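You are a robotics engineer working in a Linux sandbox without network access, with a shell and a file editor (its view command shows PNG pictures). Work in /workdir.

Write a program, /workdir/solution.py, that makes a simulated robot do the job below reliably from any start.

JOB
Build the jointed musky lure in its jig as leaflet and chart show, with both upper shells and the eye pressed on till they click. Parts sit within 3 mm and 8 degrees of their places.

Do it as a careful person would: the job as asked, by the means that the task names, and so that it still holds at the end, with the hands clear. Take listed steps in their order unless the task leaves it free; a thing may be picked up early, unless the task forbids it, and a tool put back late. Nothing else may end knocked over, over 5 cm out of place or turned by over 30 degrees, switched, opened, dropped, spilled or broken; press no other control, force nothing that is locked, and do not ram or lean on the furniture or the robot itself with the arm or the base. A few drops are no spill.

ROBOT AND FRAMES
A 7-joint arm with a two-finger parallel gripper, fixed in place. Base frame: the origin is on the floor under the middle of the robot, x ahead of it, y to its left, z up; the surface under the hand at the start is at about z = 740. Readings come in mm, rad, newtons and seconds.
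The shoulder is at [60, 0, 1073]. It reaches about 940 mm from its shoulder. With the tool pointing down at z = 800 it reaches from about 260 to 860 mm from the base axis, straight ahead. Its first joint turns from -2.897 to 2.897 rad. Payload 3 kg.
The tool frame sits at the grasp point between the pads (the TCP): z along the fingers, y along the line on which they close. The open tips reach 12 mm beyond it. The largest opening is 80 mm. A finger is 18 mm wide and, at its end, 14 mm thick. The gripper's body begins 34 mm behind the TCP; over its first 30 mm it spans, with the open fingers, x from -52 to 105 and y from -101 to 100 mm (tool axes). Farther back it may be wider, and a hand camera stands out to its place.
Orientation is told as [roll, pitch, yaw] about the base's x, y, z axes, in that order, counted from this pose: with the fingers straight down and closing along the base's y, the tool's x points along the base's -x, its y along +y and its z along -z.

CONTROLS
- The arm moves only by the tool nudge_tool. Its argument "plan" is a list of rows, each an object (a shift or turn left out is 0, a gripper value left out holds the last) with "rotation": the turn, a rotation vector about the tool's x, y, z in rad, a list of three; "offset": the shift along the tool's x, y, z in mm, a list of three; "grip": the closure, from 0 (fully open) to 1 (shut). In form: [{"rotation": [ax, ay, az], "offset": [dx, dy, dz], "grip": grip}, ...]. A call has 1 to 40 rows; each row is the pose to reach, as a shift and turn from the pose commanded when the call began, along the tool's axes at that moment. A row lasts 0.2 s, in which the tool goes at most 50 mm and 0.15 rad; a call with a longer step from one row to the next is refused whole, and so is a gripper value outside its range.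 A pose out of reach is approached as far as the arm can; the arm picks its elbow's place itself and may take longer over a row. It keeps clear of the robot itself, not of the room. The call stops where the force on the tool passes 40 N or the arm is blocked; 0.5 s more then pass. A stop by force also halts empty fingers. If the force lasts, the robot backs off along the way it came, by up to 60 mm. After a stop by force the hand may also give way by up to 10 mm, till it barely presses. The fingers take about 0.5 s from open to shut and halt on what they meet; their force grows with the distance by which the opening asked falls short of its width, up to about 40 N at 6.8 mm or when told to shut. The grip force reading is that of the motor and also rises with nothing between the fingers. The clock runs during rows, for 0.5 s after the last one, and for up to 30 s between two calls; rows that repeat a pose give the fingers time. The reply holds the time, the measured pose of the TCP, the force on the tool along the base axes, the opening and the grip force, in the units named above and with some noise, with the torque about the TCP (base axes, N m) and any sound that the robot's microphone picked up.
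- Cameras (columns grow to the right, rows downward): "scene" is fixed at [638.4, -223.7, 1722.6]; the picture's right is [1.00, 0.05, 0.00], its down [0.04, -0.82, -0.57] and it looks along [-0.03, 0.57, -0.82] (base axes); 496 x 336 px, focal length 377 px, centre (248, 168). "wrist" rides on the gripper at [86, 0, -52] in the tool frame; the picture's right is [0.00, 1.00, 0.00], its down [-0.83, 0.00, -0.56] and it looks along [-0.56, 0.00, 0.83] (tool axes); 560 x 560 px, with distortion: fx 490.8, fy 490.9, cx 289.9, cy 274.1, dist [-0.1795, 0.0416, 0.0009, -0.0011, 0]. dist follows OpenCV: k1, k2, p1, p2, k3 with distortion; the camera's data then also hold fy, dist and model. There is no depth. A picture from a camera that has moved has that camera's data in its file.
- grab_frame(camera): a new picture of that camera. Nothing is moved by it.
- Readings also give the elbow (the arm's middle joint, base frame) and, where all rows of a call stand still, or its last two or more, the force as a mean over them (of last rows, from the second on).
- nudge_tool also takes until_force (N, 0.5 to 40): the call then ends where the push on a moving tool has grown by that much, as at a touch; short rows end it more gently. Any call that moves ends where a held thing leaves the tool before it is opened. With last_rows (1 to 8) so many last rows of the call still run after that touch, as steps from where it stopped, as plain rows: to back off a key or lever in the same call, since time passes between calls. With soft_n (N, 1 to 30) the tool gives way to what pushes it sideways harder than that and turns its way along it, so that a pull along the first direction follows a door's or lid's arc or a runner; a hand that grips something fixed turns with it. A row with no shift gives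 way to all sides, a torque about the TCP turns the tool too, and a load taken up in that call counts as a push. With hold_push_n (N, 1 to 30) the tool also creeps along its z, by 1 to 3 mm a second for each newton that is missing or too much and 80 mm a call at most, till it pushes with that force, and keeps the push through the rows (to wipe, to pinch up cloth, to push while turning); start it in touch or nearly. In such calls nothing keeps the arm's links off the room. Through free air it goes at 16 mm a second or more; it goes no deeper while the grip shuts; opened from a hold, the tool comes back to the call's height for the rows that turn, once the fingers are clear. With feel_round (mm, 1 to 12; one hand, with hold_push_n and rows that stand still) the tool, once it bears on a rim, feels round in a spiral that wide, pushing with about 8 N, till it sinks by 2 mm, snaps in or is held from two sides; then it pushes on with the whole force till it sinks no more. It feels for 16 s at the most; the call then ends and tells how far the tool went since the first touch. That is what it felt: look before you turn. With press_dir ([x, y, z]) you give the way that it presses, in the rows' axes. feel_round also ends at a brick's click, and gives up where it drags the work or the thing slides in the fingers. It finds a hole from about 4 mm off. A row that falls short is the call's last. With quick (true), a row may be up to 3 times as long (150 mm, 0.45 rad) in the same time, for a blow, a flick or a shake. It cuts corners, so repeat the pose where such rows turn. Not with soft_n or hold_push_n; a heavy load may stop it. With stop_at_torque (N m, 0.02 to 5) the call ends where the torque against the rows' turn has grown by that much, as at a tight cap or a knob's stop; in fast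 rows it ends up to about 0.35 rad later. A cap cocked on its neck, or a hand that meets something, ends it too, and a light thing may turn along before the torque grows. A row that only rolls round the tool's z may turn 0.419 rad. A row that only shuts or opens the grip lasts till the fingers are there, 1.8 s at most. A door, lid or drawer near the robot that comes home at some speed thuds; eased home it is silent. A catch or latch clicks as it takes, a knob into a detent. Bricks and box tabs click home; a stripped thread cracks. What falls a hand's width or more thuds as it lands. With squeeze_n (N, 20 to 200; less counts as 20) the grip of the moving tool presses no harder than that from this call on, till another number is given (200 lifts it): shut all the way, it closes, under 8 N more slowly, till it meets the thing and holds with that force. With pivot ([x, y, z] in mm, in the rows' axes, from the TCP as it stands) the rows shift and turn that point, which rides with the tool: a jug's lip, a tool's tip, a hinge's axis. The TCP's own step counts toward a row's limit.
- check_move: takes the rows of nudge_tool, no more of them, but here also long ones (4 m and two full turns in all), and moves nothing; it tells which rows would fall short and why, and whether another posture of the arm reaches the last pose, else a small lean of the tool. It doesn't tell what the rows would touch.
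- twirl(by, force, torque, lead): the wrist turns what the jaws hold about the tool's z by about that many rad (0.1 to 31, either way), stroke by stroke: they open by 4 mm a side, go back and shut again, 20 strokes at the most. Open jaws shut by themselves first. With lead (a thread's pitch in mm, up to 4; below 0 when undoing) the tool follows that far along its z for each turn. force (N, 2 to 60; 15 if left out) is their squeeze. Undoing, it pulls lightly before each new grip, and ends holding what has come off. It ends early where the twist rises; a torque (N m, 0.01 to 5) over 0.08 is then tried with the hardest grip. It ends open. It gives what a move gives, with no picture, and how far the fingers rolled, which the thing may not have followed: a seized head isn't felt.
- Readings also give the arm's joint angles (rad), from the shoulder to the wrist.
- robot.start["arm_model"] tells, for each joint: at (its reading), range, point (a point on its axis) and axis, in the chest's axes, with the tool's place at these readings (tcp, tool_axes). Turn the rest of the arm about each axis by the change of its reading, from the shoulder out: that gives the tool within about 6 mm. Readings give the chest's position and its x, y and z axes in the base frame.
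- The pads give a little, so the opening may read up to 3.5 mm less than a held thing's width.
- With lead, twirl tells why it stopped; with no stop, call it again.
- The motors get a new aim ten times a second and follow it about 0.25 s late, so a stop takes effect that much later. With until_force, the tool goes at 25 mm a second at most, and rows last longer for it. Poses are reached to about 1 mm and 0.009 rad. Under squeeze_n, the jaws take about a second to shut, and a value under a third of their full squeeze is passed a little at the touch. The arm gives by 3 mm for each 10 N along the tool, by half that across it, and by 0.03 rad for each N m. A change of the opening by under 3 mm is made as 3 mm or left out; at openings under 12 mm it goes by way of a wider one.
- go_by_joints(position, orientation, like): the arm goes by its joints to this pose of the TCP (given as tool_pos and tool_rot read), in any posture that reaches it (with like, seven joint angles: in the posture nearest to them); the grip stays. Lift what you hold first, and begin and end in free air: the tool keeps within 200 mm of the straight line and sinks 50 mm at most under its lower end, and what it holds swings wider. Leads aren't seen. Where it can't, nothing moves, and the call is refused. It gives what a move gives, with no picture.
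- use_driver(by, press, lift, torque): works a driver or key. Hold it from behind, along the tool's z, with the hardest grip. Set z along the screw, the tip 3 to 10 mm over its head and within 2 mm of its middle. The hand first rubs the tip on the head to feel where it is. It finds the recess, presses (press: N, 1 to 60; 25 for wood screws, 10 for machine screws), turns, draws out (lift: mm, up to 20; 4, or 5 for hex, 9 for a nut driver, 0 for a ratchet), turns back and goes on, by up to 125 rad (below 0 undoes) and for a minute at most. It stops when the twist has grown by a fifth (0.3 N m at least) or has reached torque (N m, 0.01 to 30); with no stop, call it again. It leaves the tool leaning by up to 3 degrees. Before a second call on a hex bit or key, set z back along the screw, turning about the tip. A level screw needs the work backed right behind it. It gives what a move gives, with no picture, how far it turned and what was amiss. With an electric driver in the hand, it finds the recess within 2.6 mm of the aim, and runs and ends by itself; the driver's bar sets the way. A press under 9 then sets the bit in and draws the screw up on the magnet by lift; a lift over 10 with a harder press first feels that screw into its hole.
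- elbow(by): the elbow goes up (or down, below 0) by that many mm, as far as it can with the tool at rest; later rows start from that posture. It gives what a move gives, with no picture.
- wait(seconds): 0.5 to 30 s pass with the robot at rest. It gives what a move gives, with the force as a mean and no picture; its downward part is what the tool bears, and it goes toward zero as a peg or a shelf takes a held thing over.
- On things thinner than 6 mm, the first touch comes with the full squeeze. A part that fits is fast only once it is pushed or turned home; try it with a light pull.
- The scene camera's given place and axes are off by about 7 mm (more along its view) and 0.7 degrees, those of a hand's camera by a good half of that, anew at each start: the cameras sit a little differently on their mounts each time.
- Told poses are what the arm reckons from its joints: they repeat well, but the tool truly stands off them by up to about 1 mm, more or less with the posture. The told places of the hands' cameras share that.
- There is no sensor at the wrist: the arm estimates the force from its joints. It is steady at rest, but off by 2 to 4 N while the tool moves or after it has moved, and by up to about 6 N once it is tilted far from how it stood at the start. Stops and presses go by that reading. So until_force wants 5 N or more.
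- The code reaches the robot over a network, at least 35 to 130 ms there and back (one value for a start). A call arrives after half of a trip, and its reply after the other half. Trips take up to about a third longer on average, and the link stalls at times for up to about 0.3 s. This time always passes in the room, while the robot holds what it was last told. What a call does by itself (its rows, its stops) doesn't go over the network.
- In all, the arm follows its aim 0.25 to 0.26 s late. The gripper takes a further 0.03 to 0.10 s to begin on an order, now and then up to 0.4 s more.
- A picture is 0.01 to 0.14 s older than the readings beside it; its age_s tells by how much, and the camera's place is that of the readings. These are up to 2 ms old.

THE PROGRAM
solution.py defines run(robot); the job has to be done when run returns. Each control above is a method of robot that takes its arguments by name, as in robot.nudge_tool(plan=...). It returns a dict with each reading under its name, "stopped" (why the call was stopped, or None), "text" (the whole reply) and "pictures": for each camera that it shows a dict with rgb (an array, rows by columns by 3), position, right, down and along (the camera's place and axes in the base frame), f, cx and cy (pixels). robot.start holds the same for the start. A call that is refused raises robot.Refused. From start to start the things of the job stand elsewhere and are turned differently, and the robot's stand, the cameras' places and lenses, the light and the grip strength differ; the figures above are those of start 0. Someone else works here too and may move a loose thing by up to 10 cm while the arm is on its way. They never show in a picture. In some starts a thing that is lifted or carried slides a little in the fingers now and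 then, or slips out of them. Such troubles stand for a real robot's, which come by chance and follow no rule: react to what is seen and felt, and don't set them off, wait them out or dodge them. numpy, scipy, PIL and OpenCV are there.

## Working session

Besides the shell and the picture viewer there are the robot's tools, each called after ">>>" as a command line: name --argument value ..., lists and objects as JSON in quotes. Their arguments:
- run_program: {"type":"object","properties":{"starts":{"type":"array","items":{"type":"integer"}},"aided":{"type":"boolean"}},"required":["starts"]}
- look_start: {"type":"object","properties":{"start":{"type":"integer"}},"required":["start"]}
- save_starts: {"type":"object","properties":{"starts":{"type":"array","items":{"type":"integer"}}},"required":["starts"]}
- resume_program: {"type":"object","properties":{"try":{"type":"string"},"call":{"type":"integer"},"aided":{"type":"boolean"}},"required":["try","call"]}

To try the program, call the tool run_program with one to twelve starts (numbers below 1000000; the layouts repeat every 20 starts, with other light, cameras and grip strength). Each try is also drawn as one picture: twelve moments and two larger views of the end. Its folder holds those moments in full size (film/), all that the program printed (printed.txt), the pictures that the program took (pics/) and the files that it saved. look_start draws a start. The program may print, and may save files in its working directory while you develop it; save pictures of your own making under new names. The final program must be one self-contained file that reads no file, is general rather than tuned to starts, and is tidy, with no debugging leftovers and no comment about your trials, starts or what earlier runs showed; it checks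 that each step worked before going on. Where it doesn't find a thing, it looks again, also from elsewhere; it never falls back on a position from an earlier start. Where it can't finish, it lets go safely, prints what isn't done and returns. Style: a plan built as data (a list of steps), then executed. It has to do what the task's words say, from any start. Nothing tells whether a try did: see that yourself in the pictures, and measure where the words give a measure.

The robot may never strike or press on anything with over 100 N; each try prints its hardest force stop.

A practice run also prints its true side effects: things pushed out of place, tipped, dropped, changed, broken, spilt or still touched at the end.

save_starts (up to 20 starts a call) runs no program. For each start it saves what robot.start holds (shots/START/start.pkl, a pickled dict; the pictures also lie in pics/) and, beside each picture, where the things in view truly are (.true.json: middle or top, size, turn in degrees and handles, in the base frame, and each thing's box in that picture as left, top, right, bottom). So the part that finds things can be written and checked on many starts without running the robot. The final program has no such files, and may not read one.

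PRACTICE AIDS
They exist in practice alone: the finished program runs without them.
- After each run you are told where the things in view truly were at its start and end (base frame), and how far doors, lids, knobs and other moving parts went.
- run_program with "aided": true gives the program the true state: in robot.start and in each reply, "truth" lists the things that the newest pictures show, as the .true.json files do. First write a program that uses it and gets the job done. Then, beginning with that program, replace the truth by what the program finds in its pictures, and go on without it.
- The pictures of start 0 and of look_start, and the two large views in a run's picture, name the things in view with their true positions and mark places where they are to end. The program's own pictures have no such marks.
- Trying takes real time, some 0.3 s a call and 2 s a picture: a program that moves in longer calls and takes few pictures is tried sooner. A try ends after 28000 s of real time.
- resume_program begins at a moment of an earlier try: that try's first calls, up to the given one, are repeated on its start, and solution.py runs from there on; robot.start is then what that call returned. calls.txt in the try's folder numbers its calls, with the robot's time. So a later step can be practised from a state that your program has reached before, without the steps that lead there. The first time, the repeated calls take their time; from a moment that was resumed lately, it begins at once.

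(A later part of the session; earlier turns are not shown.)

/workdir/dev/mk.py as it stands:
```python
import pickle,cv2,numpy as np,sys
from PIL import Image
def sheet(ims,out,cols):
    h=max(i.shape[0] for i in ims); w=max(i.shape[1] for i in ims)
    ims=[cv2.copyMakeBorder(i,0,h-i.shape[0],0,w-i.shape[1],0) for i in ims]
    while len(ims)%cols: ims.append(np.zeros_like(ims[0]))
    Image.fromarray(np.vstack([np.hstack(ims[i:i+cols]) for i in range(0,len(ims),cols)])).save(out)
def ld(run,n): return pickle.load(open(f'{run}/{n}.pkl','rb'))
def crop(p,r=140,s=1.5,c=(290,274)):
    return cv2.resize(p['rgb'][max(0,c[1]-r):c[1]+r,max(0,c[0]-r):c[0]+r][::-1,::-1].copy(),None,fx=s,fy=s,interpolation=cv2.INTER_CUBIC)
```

```bash
cd /workdir; sed -n 1,360p src/6_job.py
```

```text
# ---------------------------------------------------------------- the job

@dataclass
class Step:
    part: str
    holder: str           # what the part goes into or onto
    seat: np.ndarray      # the part's pose on the holder
    entry: float          # how far above its seat the part first meets the holder
    click: bool = False
    covers: bool = False  # whether the part hides its holder from the camera
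    slotted: bool = False  # whether it goes in only where the lip's tang meets a slot
    jolts: bool = False   # whether pressing it on may shake the lip outward


def pocket(pockets, index, yaw=0.0):
    return level(*pockets[index][:2], SEAM - POCKET_DEPTH, yaw)


PLAN = [
    Step('lower tail shell', 'jig', level(-93), 14, covers=True),
    Step('lower head shell', 'jig', level(58), 14, covers=True),
    Step('joint link', 'lower tail shell', pocket(TAIL_POCKETS, 3), POCKET_DEPTH),
    Step('rattle chamber', 'lower head shell', pocket(HEAD_POCKETS, 1), POCKET_DEPTH),
    Step('small slug', 'lower tail shell', pocket(TAIL_POCKETS, 2), POCKET_DEPTH),
    Step('large slug', 'lower head shell', pocket(HEAD_POCKETS, 2), POCKET_DEPTH),
    Step('wire hanger', 'lower tail shell', pocket(TAIL_POCKETS, 0, PI), POCKET_DEPTH),
    Step('wire hanger', 'lower tail shell', pocket(TAIL_POCKETS, 1, -PI / 2), POCKET_DEPTH),
    Step('wire hanger', 'lower head shell', pocket(HEAD_POCKETS, 3, -PI / 2), POCKET_DEPTH),
    Step('wire hanger', 'lower head shell', pocket(HEAD_POCKETS, 4), POCKET_DEPTH),
    Step('diving lip', 'lower head shell', LIP_SEAT, 12, slotted=True),
    Step('upper tail shell', 'lower tail shell', level(z=SEAM), 8, click=True, covers=True),
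    Step('upper head shell', 'lower head shell', level(z=SEAM), 8, click=True, covers=True, slotted=True, jolts=True),
    Step('glass eye', 'upper head shell', level(*EYE_SEAT), 4, click=True, jolts=True),
]

LOOK = 55.0           # how far the hand stands back from a grasp for a close look
RELEASE = 6.0         # by how much the fingers open to let go
ARCS = [(0.9, 7, 430, 0), (0.9, 6, 420, 0.3), (1.05, 9, 600, 0.15)]   # half angle, pictures, radius and pitch of a sweep
cheapest = itemgetter(0)


def play(part, T, view, shift, turn):
    """The shift and turn that a part can have between the fingers, as far as the picture can show them."""
    if part == 'diving lip':
        return (0, shift), 0
    hidden_ring = part == 'wire hanger' and wire_shown(view, T, view.cover()) < 0.65
    return shift, 0 if part in ROUND_PARTS or hidden_ring else turn


class Unfinished(Exception):
    """The job can't go on."""


class Builder:
    def __init__(self, robot):
        self.arm = Arm(robot)
        scene = robot.start['pictures']['scene']
        eye, along = np.array(scene['position']), np.array(scene['along'])
        self.middle = bearing(eye + along * (TABLE - eye[2]) / along[2])
        self.colour = self.chart = None
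        self.built = []          # the jig and what has been set in
        self.loose = []          # what lies on the table
        self.walls = NO_POINTS
        self.held = None         # the part in the hand, with its pose in the tool frame
        self.width = 0.0         # its width between the fingers
        self.source = None       # where it was picked up
        self.lost = None         # a part that has to be found again, with its likeliest pose
        self.drags = []          # the tool's poses at the start of earlier drags
        self.lip_in_block = True
        self.clicks = 0          # the clicks heard before the present step

    # ---- moving

    def obstacles(self, *without):
        return np.vstack([solid([t for t in self.built + self.loose if t not in without]), self.walls])

    def travel(self, goal, opening=None):
        """Goes to a pose, as low as what lies on the way allows, and round the boards."""
        start, end = coordinates(self.arm.tool), coordinates(goal)
        wide = max(self.arm.opening, opening or 0)
        for radius in (np.inf, 760, 700, 640, 580, 500):
            inner = [np.r_[c[0], min(c[1], radius), c[2:]] for c in (start, end)]
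            way = np.vstack([np.linspace(start, inner[0], 6), np.linspace(*inner, 40), np.linspace(inner[1], end, 6)])
            way[:, 2] = np.maximum(way[:, 2].min() if self.held else way[:, 2], self.cruising_heights(way, wide))
            poses = [from_coordinates(c) for c in way]
            if all(stretch(T) < STRETCH_LIMIT + 2 and clearance(T, wide, near(self.walls, T, 230)) > 0 for T in poses):
                break
        if not self.arm.route([start, *way, end], 26 if self.held else 42, opening):
            raise Trouble('the move was stopped')
        if norm(self.arm.tool[:3, 3] - goal[:3, 3]) > 12 or angle_between(self.arm.tool, goal) > 0.06:
            self.arm.change_posture(raised(goal, 60))
            self.arm.line(goal)

    def cruising_heights(self, way, opening):
        """For each point of a way, the height at which hand and load pass over everything."""
        fingers = [box(-9, 9, -opening / 2 - 14, opening / 2 + 14, 0, TIP)] + (self.held.bodies() if self.held else [])
        points = solid(self.built + self.loose)
        places = np.array([polar(*c[:3])[:2] for c in way])
        distance = norm(places[:, None] - points[None, :, :2], axis=2)
        heights = []
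        for carried in (np.vstack(fingers), HAND_CORNERS):
            reach = norm(carried[:, :2], axis=1).max() + 12
            tops = (points[:, 2] - 0.8 * np.maximum(distance - reach, 0)).max(1, initial=TABLE + (14 if self.held else 25))
            heights.append(tops + [10 - (carried @ from_coordinates(c)[2, :3]).min() for c in way])
        return np.maximum(*heights)

    def overview(self, point, height=275):
        """A picture of a place from above, with the fingers out of the way."""
        azimuth, radius = bearing(point), norm(point[:2] - SHOULDER[:2])
        self.travel(tool_pose(polar(azimuth, np.clip(radius + 55 - 0.3 * height, 350, 680), TABLE + height - 65), azimuth, 0.3), 80)
        return self.arm.snap()

    def side_view(self, T):
        """A picture of the lip's face."""
        azimuth, radius = coordinates(T)[:2]
        options = [(tool_pose(polar(azimuth, radius - back, T[2, 3] + 95), yaw_of(T) + turn + half), back / 20 + abs(turn))
                   for back in (0, 30, 60, 90) for turn in (0, 0.5, -0.5) for half in (0, PI)]
        self.travel(min(options, key=lambda o: o[1] + cost_of(o[0], 80, near(self.walls, o[0])))[0], 80)
        return self.arm.snap()

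    def look_round(self, point):
        """Pictures of a place from four sides, as far apart as the arm's reach and the boards allow."""
        back = pose(-apply(self.arm.rig.told, [0, 0, 215]))
        poses = [tool_pose(point, bearing(point) + turn, pitch, roll) @ back
                 for turn in ALL_ROUND[::2] for pitch in (0.05, 0.35, 0.6, -0.2) for roll in (0, 0.4, -0.4)]
        costs = np.array([cost_of(T, 80, near(self.walls, T, 230)) + 4 * (1 - abs(T[2, 2])) for T in poses])
        sights = np.array([(T @ self.arm.rig.told)[:3, 2] for T in poses])
        costs[sights[:, 2] > -0.7] = np.inf
        chosen = []
        for _ in range(4):
            spacing = norm(sights[:, None] - sights[chosen], axis=2).min(1, initial=0.8)
            chosen.append(np.argmin(costs - 8 * spacing))
        views = []
        for T in sorted((poses[i] for i in set(chosen) if costs[i] < np.inf), key=lambda T: coordinates(T)[5]):
            self.travel(T, 80)
            views.append(self.arm.snap())
        return views

    def sweep(self, half_angle, count, radius, pitch):
        views = []
        azimuths = self.middle + np.linspace(-half_angle, half_angle, count)
        for azimuth in azimuths[::-1] if bearing(self.arm.tool[:3, 3]) > self.middle else azimuths:
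            self.travel(tool_pose(polar(azimuth, radius, TABLE + 275), azimuth, pitch), 80)
            views.append(self.arm.snap())
        return views

    # ---- learning the table

    def survey(self):
        """Finds the jig, calibrates the camera on it, and notes parts and boards."""
        views, arcs = [], list(ARCS)
        while not self.built:
            if not arcs:
                raise Unfinished('the jig is not to be seen')
            views += self.sweep(*arcs.pop(0))
            self.colour = table_chroma(views)
            self.built = find_jig(Chart(views, self.colour), views)
        jig = self.built[0]
        self.calibrate(jig, facing(views, jig.pose, 3))
        self.built.append(Thing('tabs', jig.pose))
        self.chart = self.take_stock(views)
        while arcs and any(len(self.candidates(step.part)) < self.wanted(step.part) for step in PLAN):
            views += self.sweep(*arcs.pop(0))
            self.chart = self.take_stock(views)
        self.walls = find_walls(self.chart, views, self.built + self.loose)

    def calibrate(self, jig, far_views):
        """Fits the camera's mounting error and the jig's pose to pictures from all four sides."""
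        rig, views = self.arm.rig, []
        for turn in (-PI / 2, 0, PI / 2, PI):
            yaw = bearing(jig.pose[:3, 3]) + turn
            aim = apply(jig.pose, [0, -10, 0]) + 30 * np.array([np.cos(yaw), np.sin(yaw), 0])
            self.travel(tool_pose(aim, yaw, 0.1) @ pose(-apply(rig.told, [0, 0, 225])), 80)
            views.append(self.arm.snap())
        self.arm.learn_mount()
        views += far_views
        spread = np.array([15, 15, 0.03, 3, 3, 3, 0.01, 0.01, 0.01])

        def to_camera(x, view):
            return inv(view.camera @ pose(x[3:6], x[6:])) @ jig.pose @ level(x[0], x[1], 0, x[2])

        def accept(x):
            rig.correction, jig.pose = rig.correction @ pose(x[3:6], x[6:]), jig.pose @ level(x[0], x[1], 0, x[2])

        marks = rectangle(-80, 80, *JIG_BOARD[2:], 0)
        seen = [v.project(apply(track([v], jig.shape, jig.pose, 24, 0.05)[0], marks)) for v in views]
        accept(least_squares(lambda x: np.r_[np.ravel([v.pixels(apply(to_camera(x, v), marks)) - s
                                                       for v, s in zip(views, seen)]) / 3, x / spread],
                             np.zeros(9), x_scale=spread, loss='soft_l1').x)
        x, jig.quality, _ = fit([(v, v.cover(), jig.shape, to_camera) for v in views], spread, (12, 8, 5, 3, 2, 1.5))
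        accept(x)
        dbg('calibrated', jig.quality, jig.pose[:2, 3], np.degrees(yaw_of(jig.pose)), rig.correction[:3, 3], np.degrees(Rotation.from_matrix(rig.correction[:3, :3]).as_rotvec()), rig.told[:3, 3], self.arm.bias)  #dbg

    def take_stock(self, views):
        """Replaces what is known of the table, as far as the views show it."""
        chart = Chart(views, self.colour)
        found = find_big(chart, views, self.built, self.lip_in_block)
        kept = [t for t in self.loose if chart.shows(t) < 0.95 and t.name not in [f.name for f in found]]
        found += find_small(chart, views, self.built + found + [t for t in kept if 'shell' in t.name or 'block' in t.name])
        kept = [t for t in kept if all(gap(t, f) > 1 for f in found if f.quality > min(t.quality, SURE))]
        self.loose = kept + [f for f in found if all(gap(t, f) > 1 for t in kept)]
        dbg('stock', [(t.name, t.pose[:2, 3].round(), round(t.quality, 2)) for t in found])  #dbg
        return chart

    def wanted(self, part):
        return sum(step.part == part for step in PLAN) - sum(t.name == part for t in self.built)

    def candidates(self, part):
        found = sorted((t for t in self.loose if t.part == part and t.quality > FAINT), key=lambda t: -t.quality)
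        return found[:self.wanted(part)]

    def accounted_for(self, part):
        return sum(t.quality > SURE for t in self.candidates(part)) == self.wanted(part)

    def miss(self, thing):
        """Notes that a thing isn't where it was thought to be; it has to be found again unless it was one too many."""
        self.loose = [t for t in self.loose if t is not thing]
        self.lost = None if self.accounted_for(thing.part) else thing

    def search(self, part, expected=None):
        """Finds a missing part, however it lies: where it is expected, then all over the table."""
        known = [t for t in self.loose if t.part != part and (expected is not None or t.quality > SURE)]
        known += self.candidates(part)[:self.wanted(part) - 1]
        origin, tried = self.built[0].pose if expected is None else expected, []
        for arc in [None] * (expected is not None) + ARCS:
            self.take_stock(self.sweep(*arc) if arc else [self.overview(expected[:3, 3])])
            new = [t for t in self.loose if not any(k.name == t.name and apart(k.pose, t.pose) < 8 for k in known)]
            suspects = [t for t in new if (t.part == part or t.quality < SURE) and apart(t.pose, pose(SHOULDER)) < 920]
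            places = [(apart(t.pose, origin) + 120 * (t.part != part), t) for t in suspects]
            for _, suspect in sorted(places + [(115, Thing(part, origin, 0))] * (not arc), key=cheapest)[:3]:
                if suspect.name == 'block with lip':
                    return suspect
                if all(apart(suspect.pose, T) > 30 for T in tried):
                    tried.append(suspect.pose)
                    thing = self.inspect(part, suspect, [t for t in self.loose if t not in suspects])
                    if thing:
                        return thing
        if not self.candidates(part):
            raise Unfinished(f'the {part} is not to be seen')
        return self.candidates(part)[0]

    def inspect(self, part, suspect, others):
        """Looks at a place from all round; the part, if it lies there."""
        views = self.look_round(apply(suspect.pose, suspect.shape.middle))
        thing = Hunt(views, part, self.colour, self.built + others).find(suspect.pose) if len(views) > 1 else None
        dbg('inspect', part, suspect.name, suspect.pose[:3, 3], suspect.quality, len(views), '->', thing and (thing.pose[:3, 3], round(thing.quality, 2), round(np.degrees(tilt_of(thing.pose))), thing.fallen, dbg_truth(part, thing.pose)))  #dbg
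        dbg_hunt(part, suspect.pose, len(views), self.built + others)  #dbg
        if not thing and suspect.part == part and suspect.quality > SURE:
            return suspect
        if thing:
            self.loose = [t for t in self.loose if t in others or gap(t, thing) > 1] + [thing]
        return thing

    # ---- taking a part

    def holder(self, name):
        return next(t for t in self.built if t.name == name)

    def place_of(self, step):
        place = self.holder(step.holder).pose @ step.seat
        if step.part == 'joint link':
            return joining(place, self.holder('lower head shell').pose @ pocket(HEAD_POCKETS, 0))
        return place

    def placing(self, step, tool, width):
        """The cost and the part's turn for setting it in with the tool standing so on it."""
        place = self.place_of(step)
        points = NO_POINTS if step.click else near(solid(self.built), place, 70)
        turns = ALL_ROUND if step.part in ROUND_PARTS else [0, PI] if step.part == 'joint link' else [0]
        return min((cost_of(place @ level(yaw=turn) @ tool, width + RELEASE, points), turn) for turn in turns)

    def options(self, thing, grasps, *ignored):
        points = near(self.obstacles(thing, *ignored), thing.pose, 260)
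        costed = [(g.cost + cost_of(thing.pose @ g.tool, g.opening, points), thing, g) for g in grasps]
        return [option for option in costed if option[0] < np.inf]

    def choose(self, step, things):
        """The best thing to take and the grasp on it: to set it in, to fetch it, or to clear the way to it."""
        if all(self.accounted_for(s.part) for s in PLAN):   # then any doubtful find is only a shadow
            self.loose = [t for t in self.loose if t.quality > SURE or t.name == 'block']
        options = [o for t in things if t.part == step.part and not t.fallen for o in self.options(t, direct_grasps(t.part))]
        options = sorted(options, key=cheapest)[:1 if step.part in ROUND_PARTS else None]
        options = [(cost + self.placing(step, g.tool, g.width)[0], t, g) for cost, t, g in options]
        options = [o for o in options if o[0] < np.inf] or [o for t in things for o in self.options(t, indirect_grasps(t))]
        if not options:
            first, grasps = things[0], indirect_grasps(things[0])
            for other in sorted(self.loose, key=lambda t: apart(t.pose, first.pose))[1:4]:
                if not options and other.name in HOLDS and self.options(first, grasps, other):
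                    options = self.options(other, indirect_grasps(other))
        if not options:
            self.drag(things[0])
            raise Trouble(f'there was no room to take the {things[0].part}')
        best = min(options, key=cheapest)  #dbg
        dbg('choose', best[1].name, best[1].pose[:2, 3], 'cost', best[0], 'direct', best[2].direct, 'open', best[2].opening, np.degrees(coordinates(best[1].pose @ best[2].tool)[3:]))  #dbg
        return min(options, key=cheapest)[1:]

    def close_look(self, thing):
        """The thing as a new picture from the present pose shows it."""
        views = [self.arm.snap()]
        if thing.fallen:
            return best_fit(views, [(thing.name, thing.pose)], 3, 0)
        hidden = [b for t in self.built[2:] + self.loose if t is not thing and apart(t.pose, thing.pose) < 150 for b in t.bodies()]
        turn = 0 if thing.part in ROUND_PARTS else 0.06 if 'shell' in thing.part else 0.2
        return follow_wire(views, best_fit(views, [(thing.name, thing.pose)], 6, turn, hidden), hidden)

    def approach(self, step, thing):
        """Ends above a part that two looks in a row have shown at the same place."""
        faced = False
        for _ in range(6):
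            thing, grasp = self.choose(step, [thing] if thing else self.candidates(step.part))
            sideways = thing.name == 'block with lip' and not faced
            if sideways:
                flipped = thing.pose @ inv(LIP_IN_BLOCK) @ level(yaw=PI) @ LIP_IN_BLOCK
                seen = best_fit([self.side_view(thing.pose)], [(thing.name, thing.pose), (thing.name, flipped)], 5, 0.1)
            else:
                self.travel(thing.pose @ grasp.tool @ pose((0, 0, -LOOK)), max(grasp.opening, 36))
                seen = self.close_look(thing)
            dbg('look', thing.name, seen.quality, 'moved', (seen.pose - thing.pose)[:2, 3], np.degrees(wrap(yaw_of(seen.pose) - yaw_of(thing.pose))), dbg_truth(thing.part, seen.pose))  #dbg
            if seen.quality < (FAINT if thing.fallen or thing.name == 'diving lip' else CLEAR):
                self.miss(thing)
                raise Trouble(f'the {thing.part} is not where it was')
            steady = apart(seen.pose, thing.pose) < 3.5 and angle_between(seen.pose, thing.pose) < 0.2
            thing.pose, faced = seen.pose, faced or sideways
            if steady and not sideways:
                return thing, grasp
        self.miss(thing)
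        raise Trouble(f'the {thing.part} does not lie still')

    def grip(self, thing, grasp):
        """Takes the part, sees how it sits in the fingers, and lifts it."""
        arm, goal = self.arm, thing.pose @ grasp.tool
        self.miss(thing)
        arm.line(goal @ pose((0, 0, -32)), opening=grasp.opening)
        arm.line(goal @ pose((0, 0, -20)), goal, step=5, until_force=10)
        if norm((arm.tool - goal)[:3, 3]) > 3:
            raise Trouble('the fingers met something')
        if thing.fallen and fingertip_height(goal, grasp.opening) < TABLE + 1.6:
            arm.line(raised(goal, -4), step=1, until_force=6)
            arm.line(raised(arm.tool, 0.5))
        arm.open(0)
        guess = arm.tool @ inv(grasp.tool)
        askew = 0 if grasp.direct or 'shell' not in thing.part else abs(guess[:3, 0] @ arm.tool[:3, 1])
        seen = Thing(thing.part, guess)
        if not thing.fallen:
            view, T = arm.snap(), level(*guess[:2, 3], thing.pose[2, 3], yaw_of(guess))
            seen = best_fit([view], [(thing.part, T)], *play(thing.part, T, view, 3 + 25 * askew, 0.06 + 1.2 * askew))
            seen = max(seen, follow_wire([view], seen), key=lambda t: t.quality)
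        dbg('shut', arm.opening, grasp.width, seen.quality, (inv(arm.tool) @ (seen.pose - guess))[:3, 3], np.degrees(wrap(yaw_of(seen.pose) - yaw_of(guess))), dbg_truth(thing.part, seen.pose))  #dbg
        if thing.part == 'diving lip' and seen.quality < FAINT:   # nothing else is as thin, so the opening tells
            seen = Thing(thing.part, guess)
        slack = 3.7 + grasp.width * (0.25 if thing.fallen else askew)
        right_width = max(1.5, grasp.width - slack) < arm.opening < grasp.width + 1.5 + 2 * thing.fallen
        if not right_width or grasp.direct and seen.quality < FAINT:
            arm.open(grasp.opening)
            raise Trouble(f'the {thing.part} is not in the fingers')
        if thing.name == 'block with lip':
            self.loose.append(Thing('block', thing.pose @ inv(LIP_IN_BLOCK)))
        self.lip_in_block &= thing.part != 'diving lip'
        self.held, self.width = Thing(thing.part, inv(arm.tool) @ seen.pose, seen.quality), arm.opening + PADS_GIVE
        self.lost, self.source = None, seen.pose
```

```bash
cd /workdir; cat dev/off.py; cat dev/t53.py; cat dev/t64.py; cat runs/032_start2000/printed.txt; ls runs/032_start2000 runs/032_start2000/pics | head -150 | tr '\n' ' '
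```

```text
"""offline helpers"""
import sys,pickle,json,glob,os,time; sys.path.insert(0,'/workdir/dev')
os.system(f'cd /workdir; cat src/[0-9]*.py > /tmp/sol{os.getpid()}.py; mv /tmp/sol{os.getpid()}.py dev/sol.py')
from sol import *
from mk import sheet, ld
np.set_printoptions(suppress=True,precision=2,linewidth=200)
def told(p):
    A=np.array([p['right'],p['down'],p['along']],float).T
    u,_,vt=np.linalg.svd(A); T=np.eye(4); T[:3,:3]=u@vt; T[:3,3]=p['position']; return T
M0=np.eye(4); M0[:3,:3]=np.array([[0,1,0],[-.827,0,-.5622],[-.5622,0,.827]]).T; M0[:3,3]=[86.6,0,-52.3]
x15=pickle.load(open('/workdir/dev/cal15.pkl','rb')); C15=pose(x15[6:9],x15[9:12])
def mkview(p,corr=np.eye(4),w=None):
    r=Rig(); r.told=M0; r.correction=corr
    return View(p,r,p.get('w',80) if w is None else w)
def draw(v,items,s=2,pad=25,mask=None,crop=True,gap=3):
    im=cv2.resize(np.clip(v.image*1.25,0,255).astype(np.uint8),None,fx=s,fy=s,interpolation=cv2.INTER_CUBIC); al=[]
    mask=v.cover() if mask is None else mask
    for sh,T in items:
        P,_=v.outline(sh,inv(v.camera)@T,mask,gap); px=v.project(apply(T,P)); al.append(px)
        for p in ((px+.5)*s-.5).round().astype(int): cv2.circle(im,tuple(map(int,p)),0 if s<3 else 1,(0,255,255),-1)
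    al=np.vstack(al) if al else []
    if crop and len(al):
        lo=(np.clip(al.min(0)-pad,0,559)*s).astype(int); hi=(np.clip(al.max(0)+pad,0,559)*s).astype(int); im=im[lo[1]:hi[1],lo[0]:hi[0]]
    return im[::-1,::-1].copy()
NAME={'small ballast slug':'small slug','large ballast slug':'large slug','slotted block':'block'}
def tpose(t):
    n=NAME.get(t['name'],t['name']); T=level(*t['centre'][:2],t['foot_top_z'][0],np.radians(t['yaw']))
    if n=='wire hanger': T=T@level(-12.3)
    return n,T

def load_rec(run):
    """list of (name, kwargs, reply) with rgb put back"""
    out=[]; f=open(f'{run}/rec.pkl','rb')
    while True:
        try: out.append(pickle.load(f))
        except (EOFError,pickle.UnpicklingError): break
    pics=sorted(glob.glob(f'{run}/pics/*_wrist.png')); k=0
    for n,kw,L in out:
        if 'wrist' in (L.get('pictures') or {}):
            if k<len(pics): L['pictures']['wrist']['path']=pics[k]
            k+=1
    return out
def rgb(p):
    if 'rgb' not in p: p['rgb']=cv2.imread(p['path'])[...,::-1].copy()
    return p
class Replay:
    """plays back a recorded run, as long as the calls are the same"""
    class Refused(Exception): pass
    def __init__(s,run):
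        s.rec=load_rec(run); s.i=0; s.start=s.rec[0][2]; rgb(s.start['pictures']['wrist'])
    def __getattr__(s,n):
        def call(**k):
            s.i+=1; m,_,L=s.rec[s.i]; assert m==n,(s.i,m,n)
            if 'wrist' in (L.get('pictures') or {}) and n=='grab_frame': rgb(L['pictures']['wrist'])
            return L
        return call
import sol as _sol
_sol.dbg=lambda *a: None; _sol.dbg_move=lambda *a: None; _sol.dbg_truth=lambda *a: ""; _sol.dbg_hunt=lambda *a: None
class Run:
    """views of a recorded run, with its calibration"""
    def __init__(s,name):
        s.dir=f'/workdir/runs/{name}'; s.rec=load_rec(s.dir); f=f'{s.dir}/rig.pkl'
        if not os.path.exists(f):
            b=Builder(Replay(s.dir)); b.survey(); pickle.dump((b.arm.rig.told,b.arm.rig.correction,b.arm.bias,b.colour,b.built[0].pose),open(f,'wb'))
        s.rig=Rig(); s.rig.told,s.rig.correction,s.bias,s.colour,s.jig=pickle.load(open(f,'rb'))
    def view(s,i):
        w=[L['gripper_width'] for n,k,L in s.rec[:i+1] if 'gripper_width' in L][-1]
        return View(rgb(s.rec[i][2]['pictures']['wrist']),s.rig,w)
    def truth(s,i,name):
        return [tpose(t)[1] for t in s.rec[i][2]['truth'] if tpose(t)[0]==name]
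def show(ims,cols):
    if os.path.exists('/workdir/dev/a.png'): os.remove('/workdir/dev/a.png')
    sheet(ims,'/workdir/dev/a.png',cols)
# survey regression against the truth
from off import *
for d in sorted(sum((glob.glob('/workdir/runs/'+a+'*') for a in sys.argv[1:]),[])):
    try:
        R=Replay(d); b=Builder(R); b.survey()
    except Exception as e: print(d[-12:],'skip',repr(e)[:40]); continue
    truth={}
    for n,k,L in R.rec[:R.i+1]:
        for t in L.get('truth') or []: truth[(t['name'],round(t['centre'][0]/12),round(t['centre'][1]/12))]=tpose(t)
    out=[]
    for part in dict.fromkeys(s.part for s in PLAN):
        c=b.candidates(part)
        if len(c)<b.wanted(part): out.append(f'MISSING {part}')
        for t in c:
            Ts=[T for n,T in truth.values() if n==part]
            if not Ts: continue
            T=min(Ts,key=lambda T:apart(T,t.pose)); dy=wrap(yaw_of(T)-yaw_of(t.pose))
            dy=0 if part in ROUND_PARTS else wrap(2*dy)/2 if part=='joint link' else dy
            if apart(T,t.pose)>4 or abs(dy)>0.15: out.append(f'{part} off {apart(T,t.pose):.1f} {np.degrees(dy):.0f} q {t.quality:.2f}')
    print(d[-12:],R.i,'minq',min(t.quality for p in PLAN for t in b.candidates(p.part)).__round__(2),out)
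from off import *
import json
from PIL import Image
def pic(n,w):
    p=json.load(open(f'../runs/027_start1010/pics/{n}_wrist.json')); p['rgb']=np.array(Image.open(f'../runs/027_start1010/pics/{n}_wrist.png').convert('RGB')); return mkview(p,w=w)
v=pic(161,36)
b=best_fit([v],[('barrel',level(466,666,TABLE))],12,0); print(b.pose[:2,3],b.quality)
T,pl=wire_direction([v],b.pose); print('wire',np.degrees(yaw_of(T)),pl)
for y in range(-50,-10,5):
    s=best_fit([v],[('wire hanger',level(*b.pose[:2,3],TABLE,np.radians(y)))],6,0.2); T,pl=wire_direction([v],s.pose)
    print(y,'->',np.degrees(yaw_of(s.pose)).round(1),round(s.quality,2),s.pose[:2,3].round(1),'wire',np.degrees(yaw_of(T)).round(1),round(pl,2))
v2=pic(166,10.4); c=v2.tool[:2,3]
for y in range(-60,-10,5):
    s=best_fit([v2],[('wire hanger',level(*c,TABLE,np.radians(y)))],3,0.06); T,pl=wire_direction([v2],s.pose)
    print('shut',y,'->',np.degrees(yaw_of(s.pose)).round(1),round(s.quality,2),(s.pose[:2,3]-c).round(1),'wire',np.degrees(yaw_of(T)).round(1),round(pl,2))
Stopped: the lower tail shell is not to be seen. Not done: lower tail shell, lower head shell, joint link, rattle chamber, small slug, large slug, wire hanger, wire hanger, wire hanger, wire hanger, diving lip, upper tail shell, upper head shell, glass eye.
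runs/032_start2000: calls.txt film film.png pics printed.txt solution.py  runs/032_start2000/pics: 000_scene.json 000_scene.png 000_wrist.json 000_wrist.png 002_wrist.json 002_wrist.png 005_wrist.json 005_wrist.png 007_wrist.json 007_wrist.png 009_wrist.json 009_wrist.png 012_wrist.json 012_wrist.png 014_wrist.json 014_wrist.png 016_wrist.json 016_wrist.png 019_wrist.json 019_wrist.png 021_wrist.json 021_wrist.png 024_wrist.json 024_wrist.png 026_wrist.json 026_wrist.png 029_wrist.json 029_wrist.png 031_wrist.json 031_wrist.png 033_wrist.json 033_wrist.png 036_wrist.json 036_wrist.png 038_wrist.json 038_wrist.png 040_wrist.json 040_wrist.png 043_wrist.json 043_wrist.png 045_wrist.json 045_wrist.png 047_wrist.json 047_wrist.png 050_wrist.json 050_wrist.png 052_wrist.json 052_wrist.png 054_wrist.json 054_wrist.png 057_wrist.json 057_wrist.png 059_wrist.json 059_wrist.png 061_wrist.json 061_wrist.png 064_wrist.json 064_wrist.png 066_wrist.json 066_wrist.png 068_wrist.json 068_wrist.png 071_wrist.json 071_wrist.png 073_wrist.json 073_wrist.png 075_wrist.json 075_wrist.png 078_wrist.json 078_wrist.png 081_wrist.json 081_wrist.png 083_wrist.json 083_wrist.png 086_wrist.json 086_wrist.png 088_wrist.json 088_wrist.png 091_wrist.json 091_wrist.png 093_wrist.json 093_wrist.png 095_wrist.json 095_wrist.png 098_wrist.json 098_wrist.png 101_wrist.json 101_wrist.png 103_wrist.json 103_wrist.png 105_wrist.json 105_wrist.png 107_wrist.json 107_wrist.png 110_wrist.json 110_wrist.png 112_wrist.json 112_wrist.png 114_wrist.json 114_wrist.png 116_wrist.json 116_wrist.png 118_wrist.json 118_wrist.png 120_wrist.json 120_wrist.png 123_wrist.json 123_wrist.png 125_wrist.json 125_wrist.png 127_wrist.json 127_wrist.png 129_wrist.json 129_wrist.png 131_wrist.json 131_wrist.png 133_wrist.json 133_wrist.png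 136_wrist.json 136_wrist.png 138_wrist.json 138_wrist.png 140_wrist.json 140_wrist.png 142_wrist.json 142_wrist.png 145_wrist.json 145_wrist.png 147_wrist.json 147_wrist.png 149_wrist.json 149_wrist.png 152_wrist.json 152_wrist.png 
```

```bash
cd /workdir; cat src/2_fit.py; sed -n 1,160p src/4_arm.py
```

```text
# ---------------------------------------------------------------- pictures and outline fitting

EDGE_CHANNELS = np.array([[1.0, 0.0, 0.15], [-1.0, -0.7, 0.25], [0.0, 0.7, 0.1]], np.float32)
EDGE = 0.02           # the contrast at which an edge counts half
CORRELATED = 4.0      # so many points along an edge tell as much as one free measurement


def finger_bodies(opening):
    """Both fingers, as convex bodies in the tool frame."""
    y = opening / 2
    pad = box(-9.5, 9.5, y - 0.5, y + 14.5, -6, 12.5)
    shank = np.vstack([rectangle(-10, 10, y + 6, y + 15, -3), rectangle(-12, 12, y + 6, y + 48, -36)])
    return [body * [1, side, 1] for body in (pad, shank) for side in (1, -1)]


class Rig:
    """The hand camera's pose in the tool frame: as told, and the correction to that."""
    told = np.eye(4)
    correction = np.eye(4)


def told_camera(picture):
    T = pose(picture['position'])
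    T[:3, :3] = Rotation.from_matrix(np.array([picture['right'], picture['down'], picture['along']]).T).as_matrix()
    return T


class View:
    """A picture of the hand camera."""

    def __init__(self, picture, rig, opening):
        self.told, self.rig, self.opening = told_camera(picture), rig, opening
        self.focal = np.array([picture['f'], picture.get('fy', picture['f'])])
        self.centre = np.array([picture['cx'], picture['cy']])
        self.dist = np.array(picture.get('dist', np.zeros(5)), float)
        self.image = cv2.GaussianBlur(picture['rgb'].astype(np.float32), (0, 0), 0.8)
        self.light = cv2.GaussianBlur(self.image.mean(2), (0, 0), 8)[..., None] + 25
        self.size = np.array(self.image.shape[1::-1])

    @property
    def camera(self):
        return self.told @ self.rig.correction

    @property
    def tool(self):
        return self.told @ inv(self.rig.told)

    def pixels(self, points):
        """Projects points that are given in the camera's frame."""
        depth = np.maximum(points[..., 2], 5)
        x, y = points[..., 0] / depth, points[..., 1] / depth
        r = np.minimum(x * x + y * y, 1.5)
        k1, k2, p1, p2 = self.dist[:4]
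        gain = 1 + r * (k1 + r * k2)
        return np.stack([x * gain + 2 * p1 * x * y + p2 * (r + 2 * x * x),
                         y * gain + p1 * (r + 2 * y * y) + 2 * p2 * x * y], -1) * self.focal + self.centre

    def project(self, points):
        return self.pixels(apply(inv(self.camera), points))

    def cover(self, bodies=(), margin=3):
        """A mask of the picture without its border, the fingers and the given bodies."""
        mask = np.zeros(self.size[::-1], np.uint8)
        for body in [apply(self.tool, f) for f in finger_bodies(self.opening)] + list(bodies):
            local = apply(inv(self.camera), body)
            if local[:, 2].min() > 5:
                rim = np.vstack(self.along(local, silhouette(local), 25)[:1] + (local,))
                cv2.fillConvexPoly(mask, cv2.convexHull(self.pixels(rim).round().astype(np.int32)), 1)
        mask[[0, -1]] = mask[:, [0, -1]] = 1
        return 1 - cv2.dilate(mask, np.ones((2 * margin + 1,) * 2, np.uint8))

    def along(self, local, order, gap):
        """Evenly spaced points on a chain of vertices, with the chain's direction."""
        chain = local[order]
        flat = chain[:, :2] / np.maximum(chain[:, 2:], 5) * self.focal
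        run = np.r_[0, np.cumsum(norm(np.diff(flat, axis=0), axis=1) + 1e-6)]
        count = int(np.clip(run[-1] / gap, 1, 600))
        at = (np.arange(count) + 0.5) * run[-1] / count
        i = np.searchsorted(run, at) - 1
        step = chain[i + 1] - chain[i]
        return chain[i] + step * ((at - run[i]) / (run[i + 1] - run[i]))[:, None], step

    def outline(self, shape, to_camera, mask, gap):
        """Points and tangents (in the shape's frame) on those edges of a shape that show."""
        eye = inv(to_camera)[:3, 3]
        bodies, lines = shape.bodies, shape.lines if eye[2] > 8 else shape.below
        if shape.faces and abs(self.camera[2] @ to_camera[:, 0]) > 0.6 and abs(eye[0]) > 0.45 * norm(eye):
            bodies, lines = [], [shape.faces[int(eye[0] < 0)]]
        bodies = [apply(to_camera, body) for body in bodies]
        chains = [self.along(body, silhouette(body), gap) for body in bodies if body[:, 2].max() > 30]
        chains += [self.along(apply(to_camera, line), np.arange(len(line)), gap) for line in lines]
        if not chains:
            return np.zeros((0, 3)), np.zeros((0, 3))
        points, tangents = (np.vstack(c) for c in zip(*chains))
        seen = (points[:, 2] > 30) & (lookup(mask, self.pixels(points), cv2.INTER_NEAREST) > 0)
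        tangents = tangents[seen] / (norm(tangents[seen], axis=1, keepdims=True) + 1e-9)
        return apply(inv(to_camera), points[seen]), tangents @ to_camera[:3, :3]

    def normals(self, points, tangents):
        at = self.pixels(points)
        along = self.pixels(points + 0.1 * tangents) - at
        return at, along[..., ::-1] * [1, -1] / (norm(along, axis=-1, keepdims=True) + 1e-9)

    def contrast(self, at, normal, blur=0.0):
        """How strong an edge crosses the normals at these pixels, whatever the brightness there."""
        dx, dy = (lookup(s, at) for s in slopes(self, blur))
        return norm(dx * normal[..., :1] + dy * normal[..., 1:], axis=-1)


@lru_cache(8)
def slopes(view, blur):
    image = cv2.transform(cv2.GaussianBlur(view.image, (0, 0), blur) if blur else view.image, EDGE_CHANNELS.T)
    return [cv2.Sobel(image, -1, *d, scale=np.hypot(1.2, blur) / 8) / view.light for d in ((1, 0), (0, 1))]


def lookup(image, at, mode=cv2.INTER_LINEAR):
    """Samples an image at an array of pixels; zero outside."""
    flat = np.clip(at, -9, 9999).reshape(-1, 2).astype(np.float32)
    count = len(flat)
    grid = np.vstack([flat, np.zeros((512 - count % 512, 2), np.float32)]).reshape(-1, 512, 2)
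    values = cv2.remap(image, grid, None, mode).reshape((-1,) + image.shape[2:])
    return values[:count].reshape(at.shape[:-1] + image.shape[2:])


def silhouette(local):
    flat = 1000 * local[:, :2] / np.maximum(local[:, 2:], 5)
    order = cv2.convexHull(flat.astype(np.float32), returnPoints=False).ravel()
    return np.r_[order, order[0]]


def clear_edge(contrast, edge=EDGE):
    """From 0 for grain to 1 for a plain edge."""
    return contrast ** 2 / (contrast ** 2 + edge ** 2)


def best_of(view, shape, poses, mask, blur=0.0, edge=EDGE):
    """Scores poses of a shape, which lie near the first, by the edges under its outline."""
    to_camera = inv(view.camera) @ np.asarray(poses)
    points, tangents = view.outline(shape, to_camera[0], mask, 4 + 2 * blur)
    if len(points) < 4:
        return np.zeros(len(poses))
    turn = to_camera[:, :3, :3].transpose(0, 2, 1)
    at, normal = view.normals(points @ turn + to_camera[:, None, :3, 3], tangents @ turn)
    return (clear_edge(view.contrast(at, normal, blur), edge) * lookup(mask, at, cv2.INTER_NEAREST)).mean(1)


def fit(sights, spread, radii=(4, 2.5, 1.5), gap=3.5):
    """Fits parameters, which start at 0 with the given spread, so that outlines meet edges.

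    A sight is a view, its mask, a shape, and a function of parameters and view that
    gives the shape's pose in the camera's frame. Returns the parameters, the share
    of the outlines that lies on edges, and the number of points.
    """
    spread = np.asarray(spread, float)
    x = np.zeros(len(spread))
    for radius in radii:
        reach = np.arange(-radius - 0.5, radius + 0.6, 0.5)
        matches = []
        for view, mask, shape, to_camera in sights:
            T = to_camera(x, view)
            points, tangents = view.outline(shape, T, mask, gap)
            at, normal = view.normals(apply(T, points), tangents @ T[:3, :3].T)
            side = normal[:, None, ::-1] * [1, -1]
            line = at[:, None] + normal[:, None] * reach[:, None]
            profile = sum(view.contrast(line + k * side, normal[:, None]) for k in (-1, 1)) / 2
            before, here, after = profile[:, :-2], profile[:, 1:-1], profile[:, 2:]
            merit = clear_edge(here) * ((here >= before) & (here > after)) * np.exp(-(reach[1:-1] / radius) ** 2)
            k = np.arange(len(at)), merit.argmax(1)
            shift = reach[1:-1][k[1]] + 0.25 * (before[k] - after[k]) / np.minimum(before[k] - 2 * here[k] + after[k], -1e-9)
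            weight = clear_edge(here[k]) * (merit[k] > 0)
            matches.append((view, points, at + normal * np.clip(shift, -radius, radius)[:, None], normal, weight, to_camera))

        def misses(x):
            return [((v.pixels(apply(f(x, v), p)) - q) * n).sum(1) for v, p, q, n, _, f in matches]

        weight = np.concatenate([m[4] for m in matches])
        scale = max(0.5, radius / 3)
        for _ in range(3):
            miss = np.concatenate(misses(x))
            slope = np.array([np.concatenate(misses(x + d)) - miss for d in np.diag(spread / 100)]).T * 100
            w = weight / (scale ** 2 + miss ** 2) / CORRELATED
            x = x - spread * np.linalg.solve(slope.T * w @ slope + np.eye(len(x)), slope.T @ (w * miss) + x / spread)
    zoom = np.concatenate([v.focal[0] / apply(f(x, v), p)[:, 2] for v, p, *_, f in matches])
    miss = np.concatenate(misses(x)) / np.maximum(1, 0.3 * zoom)
    return x, float(np.mean(weight / (1 + miss ** 4))) if len(miss) else 0.0, len(miss)


def track(views, shape, guess, shift=6.0, turn=0.1, hidden=()):
    """Finds a shape that may have slid and turned on the level; returns its pose and the fit's quality.

    `shift` is how far it may be off: one number, or one for each of its x and y.
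    """
    masks = [v.cover(hidden) for v in views]
    zoom = max(v.focal[0] / norm(v.camera[:3, 3] - guess[:3, 3]) for v in views)
    size = max(norm(p[:, :2], axis=1).max() for p in shape.bodies + shape.lines)
    T, spans = level(*guess[:3, 3], yaw_of(guess)), np.r_[np.broadcast_to(shift, 2), turn * size]
    lean = inv(T) @ guess
    spread = np.where(spans > 0, [2, 2, 2 / size], 1e-6)
    while spans.max() * zoom > 3:
        step = max(spans.max() / 4, 2 / zoom)
        xs, ys, turns = (step * steps_within(span / step) for span in spans)
        poses = T @ levels(xs, ys, turns / size)
        scores = sum(best_of(v, shape, poses @ lean, m, round(step * zoom / 2.5)) for v, m in zip(views, masks))
        T, spans = poses[np.argmax(scores)], np.minimum(spans, 0.8 * step)

    def moved(x):
        return T @ level(x[0], x[1], 0, x[2]) @ lean

    radii = np.array([4, 2.5, 1.5]) * max(1, 0.3 * zoom)
    x, quality, count = fit([(v, m, shape, lambda x, v: inv(v.camera) @ moved(x)) for v, m in zip(views, masks)],
                            spread, radii)
    return moved(x), quality * min(1.0, count / 25)


def steps_within(limit):
    """0, 1, -1, 2, -2 ... up to the limit."""
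    return np.array(sorted(range(-int(round(limit)), int(round(limit)) + 1), key=abs), float)


def levels(xs, ys, yaws):
    x, y, yaw = (a.ravel() for a in np.meshgrid(xs, ys, yaws))
    poses = np.tile(np.eye(4), (len(x), 1, 1))
    poses[:, 0, 0] = poses[:, 1, 1] = np.cos(yaw)
    poses[:, 1, 0], poses[:, 0, 1] = np.sin(yaw), -np.sin(yaw)
    poses[:, 0, 3], poses[:, 1, 3] = x, y
    return poses


# ---------------------------------------------------------------- the arm

FINGERS_DOWN = np.diag([-1.0, 1.0, -1.0])
TIP = 12.0                        # how far the fingertips reach beyond the TCP
WRIST_MIDDLE, WRIST_SPAN = 0.78, 2.75   # the hand's yaw, less its bearing, that the last joint allows
STRETCH_LIMIT = 714.0             # from the shoulder to the wrist
GIVE = np.array([0.15, 0.15, 0.3])      # mm for each newton, with the fingers down
PADS_GIVE = 1.8


class Trouble(Exception):
    """A move or a check went wrong, and the step has to be taken up again."""


def tool_pose(position, yaw, pitch=0.0, roll=0.0):
    """The camera looks along `yaw`; a positive pitch lifts the camera's side of the hand."""
    T = pose(position)
    T[:3, :3] = Rotation.from_euler('xyz', [roll, pitch, yaw]).as_matrix() @ FINGERS_DOWN
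    return T


def coordinates(T):
    """Bearing, radius, height, roll, pitch and wrist turn: moves are even in these."""
    roll, pitch, yaw = Rotation.from_matrix(T[:3, :3] @ FINGERS_DOWN).as_euler('xyz')
    azimuth = bearing(T[:3, 3])
    return np.array([azimuth, norm(T[:2, 3] - SHOULDER[:2]), T[2, 3], roll, pitch, wrap(yaw - azimuth, WRIST_MIDDLE)])


def from_coordinates(c):
    return tool_pose(polar(*c[:3]), c[0] + c[5], c[4], c[3])


def stretch(T):
    to_flange = T[:3, 3] - 207 * T[:3, 2] - SHOULDER
    along = to_flange @ T[:3, 2]
    return np.hypot(along, norm(to_flange - along * T[:3, 2]) - 88)


def strain(T):
    """The cost of a tool pose near the arm's limits; infinite beyond them."""
    if stretch(T) > STRETCH_LIMIT or norm(T[:2, 3]) < 290 or T[2, 2] > 0:
        return np.inf
    roll, pitch, twist = coordinates(T)[3:]
    if abs(twist - WRIST_MIDDLE) > WRIST_SPAN or abs(roll) > 0.6 or pitch < -0.62 or (pitch > 0.75 and abs(twist) > 1.7):
        return np.inf
    twist = abs(twist - WRIST_MIDDLE)
    return max(0, stretch(T) - 700) / 10 + 0.2 * twist + max(0, twist - 2.1)


def between(A, B, share):
    turn = Rotation.from_matrix(B[:3, :3] @ A[:3, :3].T).as_rotvec()
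    T = pose(turn=share * turn) @ A
    T[:3, 3] = A[:3, 3] + share * (B[:3, 3] - A[:3, 3])
    return T


def angle_between(A, B):
    return Rotation.from_matrix(B[:3, :3] @ A[:3, :3].T).magnitude()


class Arm:
    def __init__(self, robot):
        self.robot, self.rig = robot, Rig()
        self.bias = np.zeros(3)
        self.pairs = []
        self.clicks = 0       # the clicks heard, less those that a pop has undone
        self.pops = 0
        self.take(robot.start)
        self.rig.told = inv(self.tool) @ told_camera(robot.start['pictures']['wrist'])

    def take(self, reply):
        roll, pitch, yaw = reply['tool_rot']
        self.reply, self.opening = reply, reply['gripper_width']
        self.tool = tool_pose(reply['tool_pos'] + self.bias, yaw, pitch, roll)
        heard = str(reply.get('heard', ''))
        self.clicks += heard.count('snap') + heard.count('click') - heard.count('pop')
        self.pops += heard.count('pop')

    @property
    def down(self):
        """The way down, in the tool's axes."""
        return (-self.tool[2, :3]).tolist()

    def snap(self):
        view = View(self.robot.grab_frame(camera='wrist')['pictures']['wrist'], self.rig, self.opening)
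        dbg('    snap', (view.tool - self.tool)[:3, 3].round(1))  #dbg
        self.pairs.append((pose(-self.bias) @ self.tool, view.told))
        self.tool = view.tool
        return view

    def learn_mount(self):
        """Sorts the gap between the tool's readings and the camera's into mount and bias."""
        readings, cameras = (np.array(a) for a in zip(*self.pairs))
        rows = np.concatenate([readings[:, :3, :3], np.tile(np.eye(3), (len(readings), 1, 1))], 2).reshape(-1, 6)
        gaps = (cameras - readings)[:, :3, 3].ravel()
        x = np.linalg.lstsq(np.vstack([rows, 0.2 * np.eye(6)[3:]]), np.r_[gaps, 0, 0, 0], rcond=None)[0]
        self.rig.told = pose(x[:3], Rotation.from_matrix((inv(readings) @ cameras)[:, :3, :3]).mean().as_rotvec())
        self.bias = x[3:]

    def follow(self, poses, opening=None, **options):
        """Runs through the poses, one a row; False if something stopped the tool."""
        for start in range(0, len(poses), 40):
            plan = [{'offset': T[:3, 3].tolist(), 'rotation': Rotation.from_matrix(T[:3, :3]).as_rotvec().tolist()}
                    for T in inv(self.tool) @ np.array(poses[start:start + 40])]
            if opening is not None:
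                plan[0]['grip'] = float(np.clip(1 - opening / 80, 0, 1))
            self.take(self.robot.nudge_tool(plan=plan, **options))
            dbg_move(self, poses[min(start + 39, len(poses) - 1)])  #dbg
            if 'left the tool' in str(self.reply['stopped']):
                raise Trouble('the part has slipped from the fingers')
            if self.reply['stopped']:
                return False
        return True

    def line(self, *goals, step=15.0, **options):
        """Straight moves from goal to goal, at `step` mm a row."""
        poses = []
        for A, B in zip((self.tool,) + goals, goals):
            count = int(np.ceil(max(norm((B - A)[:3, 3]) / step, angle_between(A, B) / 0.08, 1)))
            poses += [between(A, B, (i + 1) / count) for i in range(count)]
        return self.follow(poses, **options)

    def route(self, way, step, opening=None):
        """Goes through a list of coordinates at an even pace, starting and ending gently."""
        way = np.array(way)
        change = np.diff(way, axis=0)
        length = norm(np.c_[change[:, 0] * np.maximum(way[1:, 1], way[:-1, 1]), change[:, 1:3]], axis=1)
        turn = norm(np.c_[change[:, 3:5], change[:, 0] + change[:, 5]], axis=1)
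        run = np.r_[0, np.cumsum(np.maximum(length / step, turn / min(0.13, step / 220)) + 1e-6)]
        pace = np.r_[0.3, 0.7, np.ones(max(0, int(np.ceil(run[-1] - 1.85)))), 0.6, 0.25, 0, 0]
        at = np.cumsum(pace) / pace.sum() * run[-1]
        return self.follow([from_coordinates(c) for c in np.array([np.interp(at, run, a) for a in way.T]).T], opening)

    def change_posture(self, goal):
        """Goes by the joints to a pose that the present posture doesn't reach."""
        azimuth, _, _, roll, pitch, twist = coordinates(goal)
        try:
            self.take(self.robot.go_by_joints(position=(goal[:3, 3] - self.bias).tolist(), orientation=[roll, pitch, wrap(azimuth + twist)],
                                              like=[azimuth, 0.3, 0, 2, 0, 0.8, -twist]))
        except self.robot.Refused:
            raise Trouble('the arm does not get there') from None
        dbg('by joints', self.reply['joint angles'], self.reply['stopped'])  #dbg

    def lift_elbow(self):
        """Brings the elbow back up when it has wandered to the side."""
        elbow = np.array(self.reply['elbow'])
        if abs(np.sin(bearing(elbow) - bearing(self.tool[:3, 3]))) * norm((elbow - SHOULDER)[:2]) > 130:
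            self.take(self.robot.elbow(by=250))
            dbg('elbow', elbow, self.reply['elbow'], self.reply['joint angles'])  #dbg

    def relax(self):
        """Gives way to the force on the tool, so that nothing springs when the fingers open."""
        force = np.array(self.reply['ft_force'])
        if norm(force) > 5:
            self.line(pose(force * GIVE) @ self.tool, step=1.5)

    def open(self, opening):
        self.follow([self.tool], opening)
```

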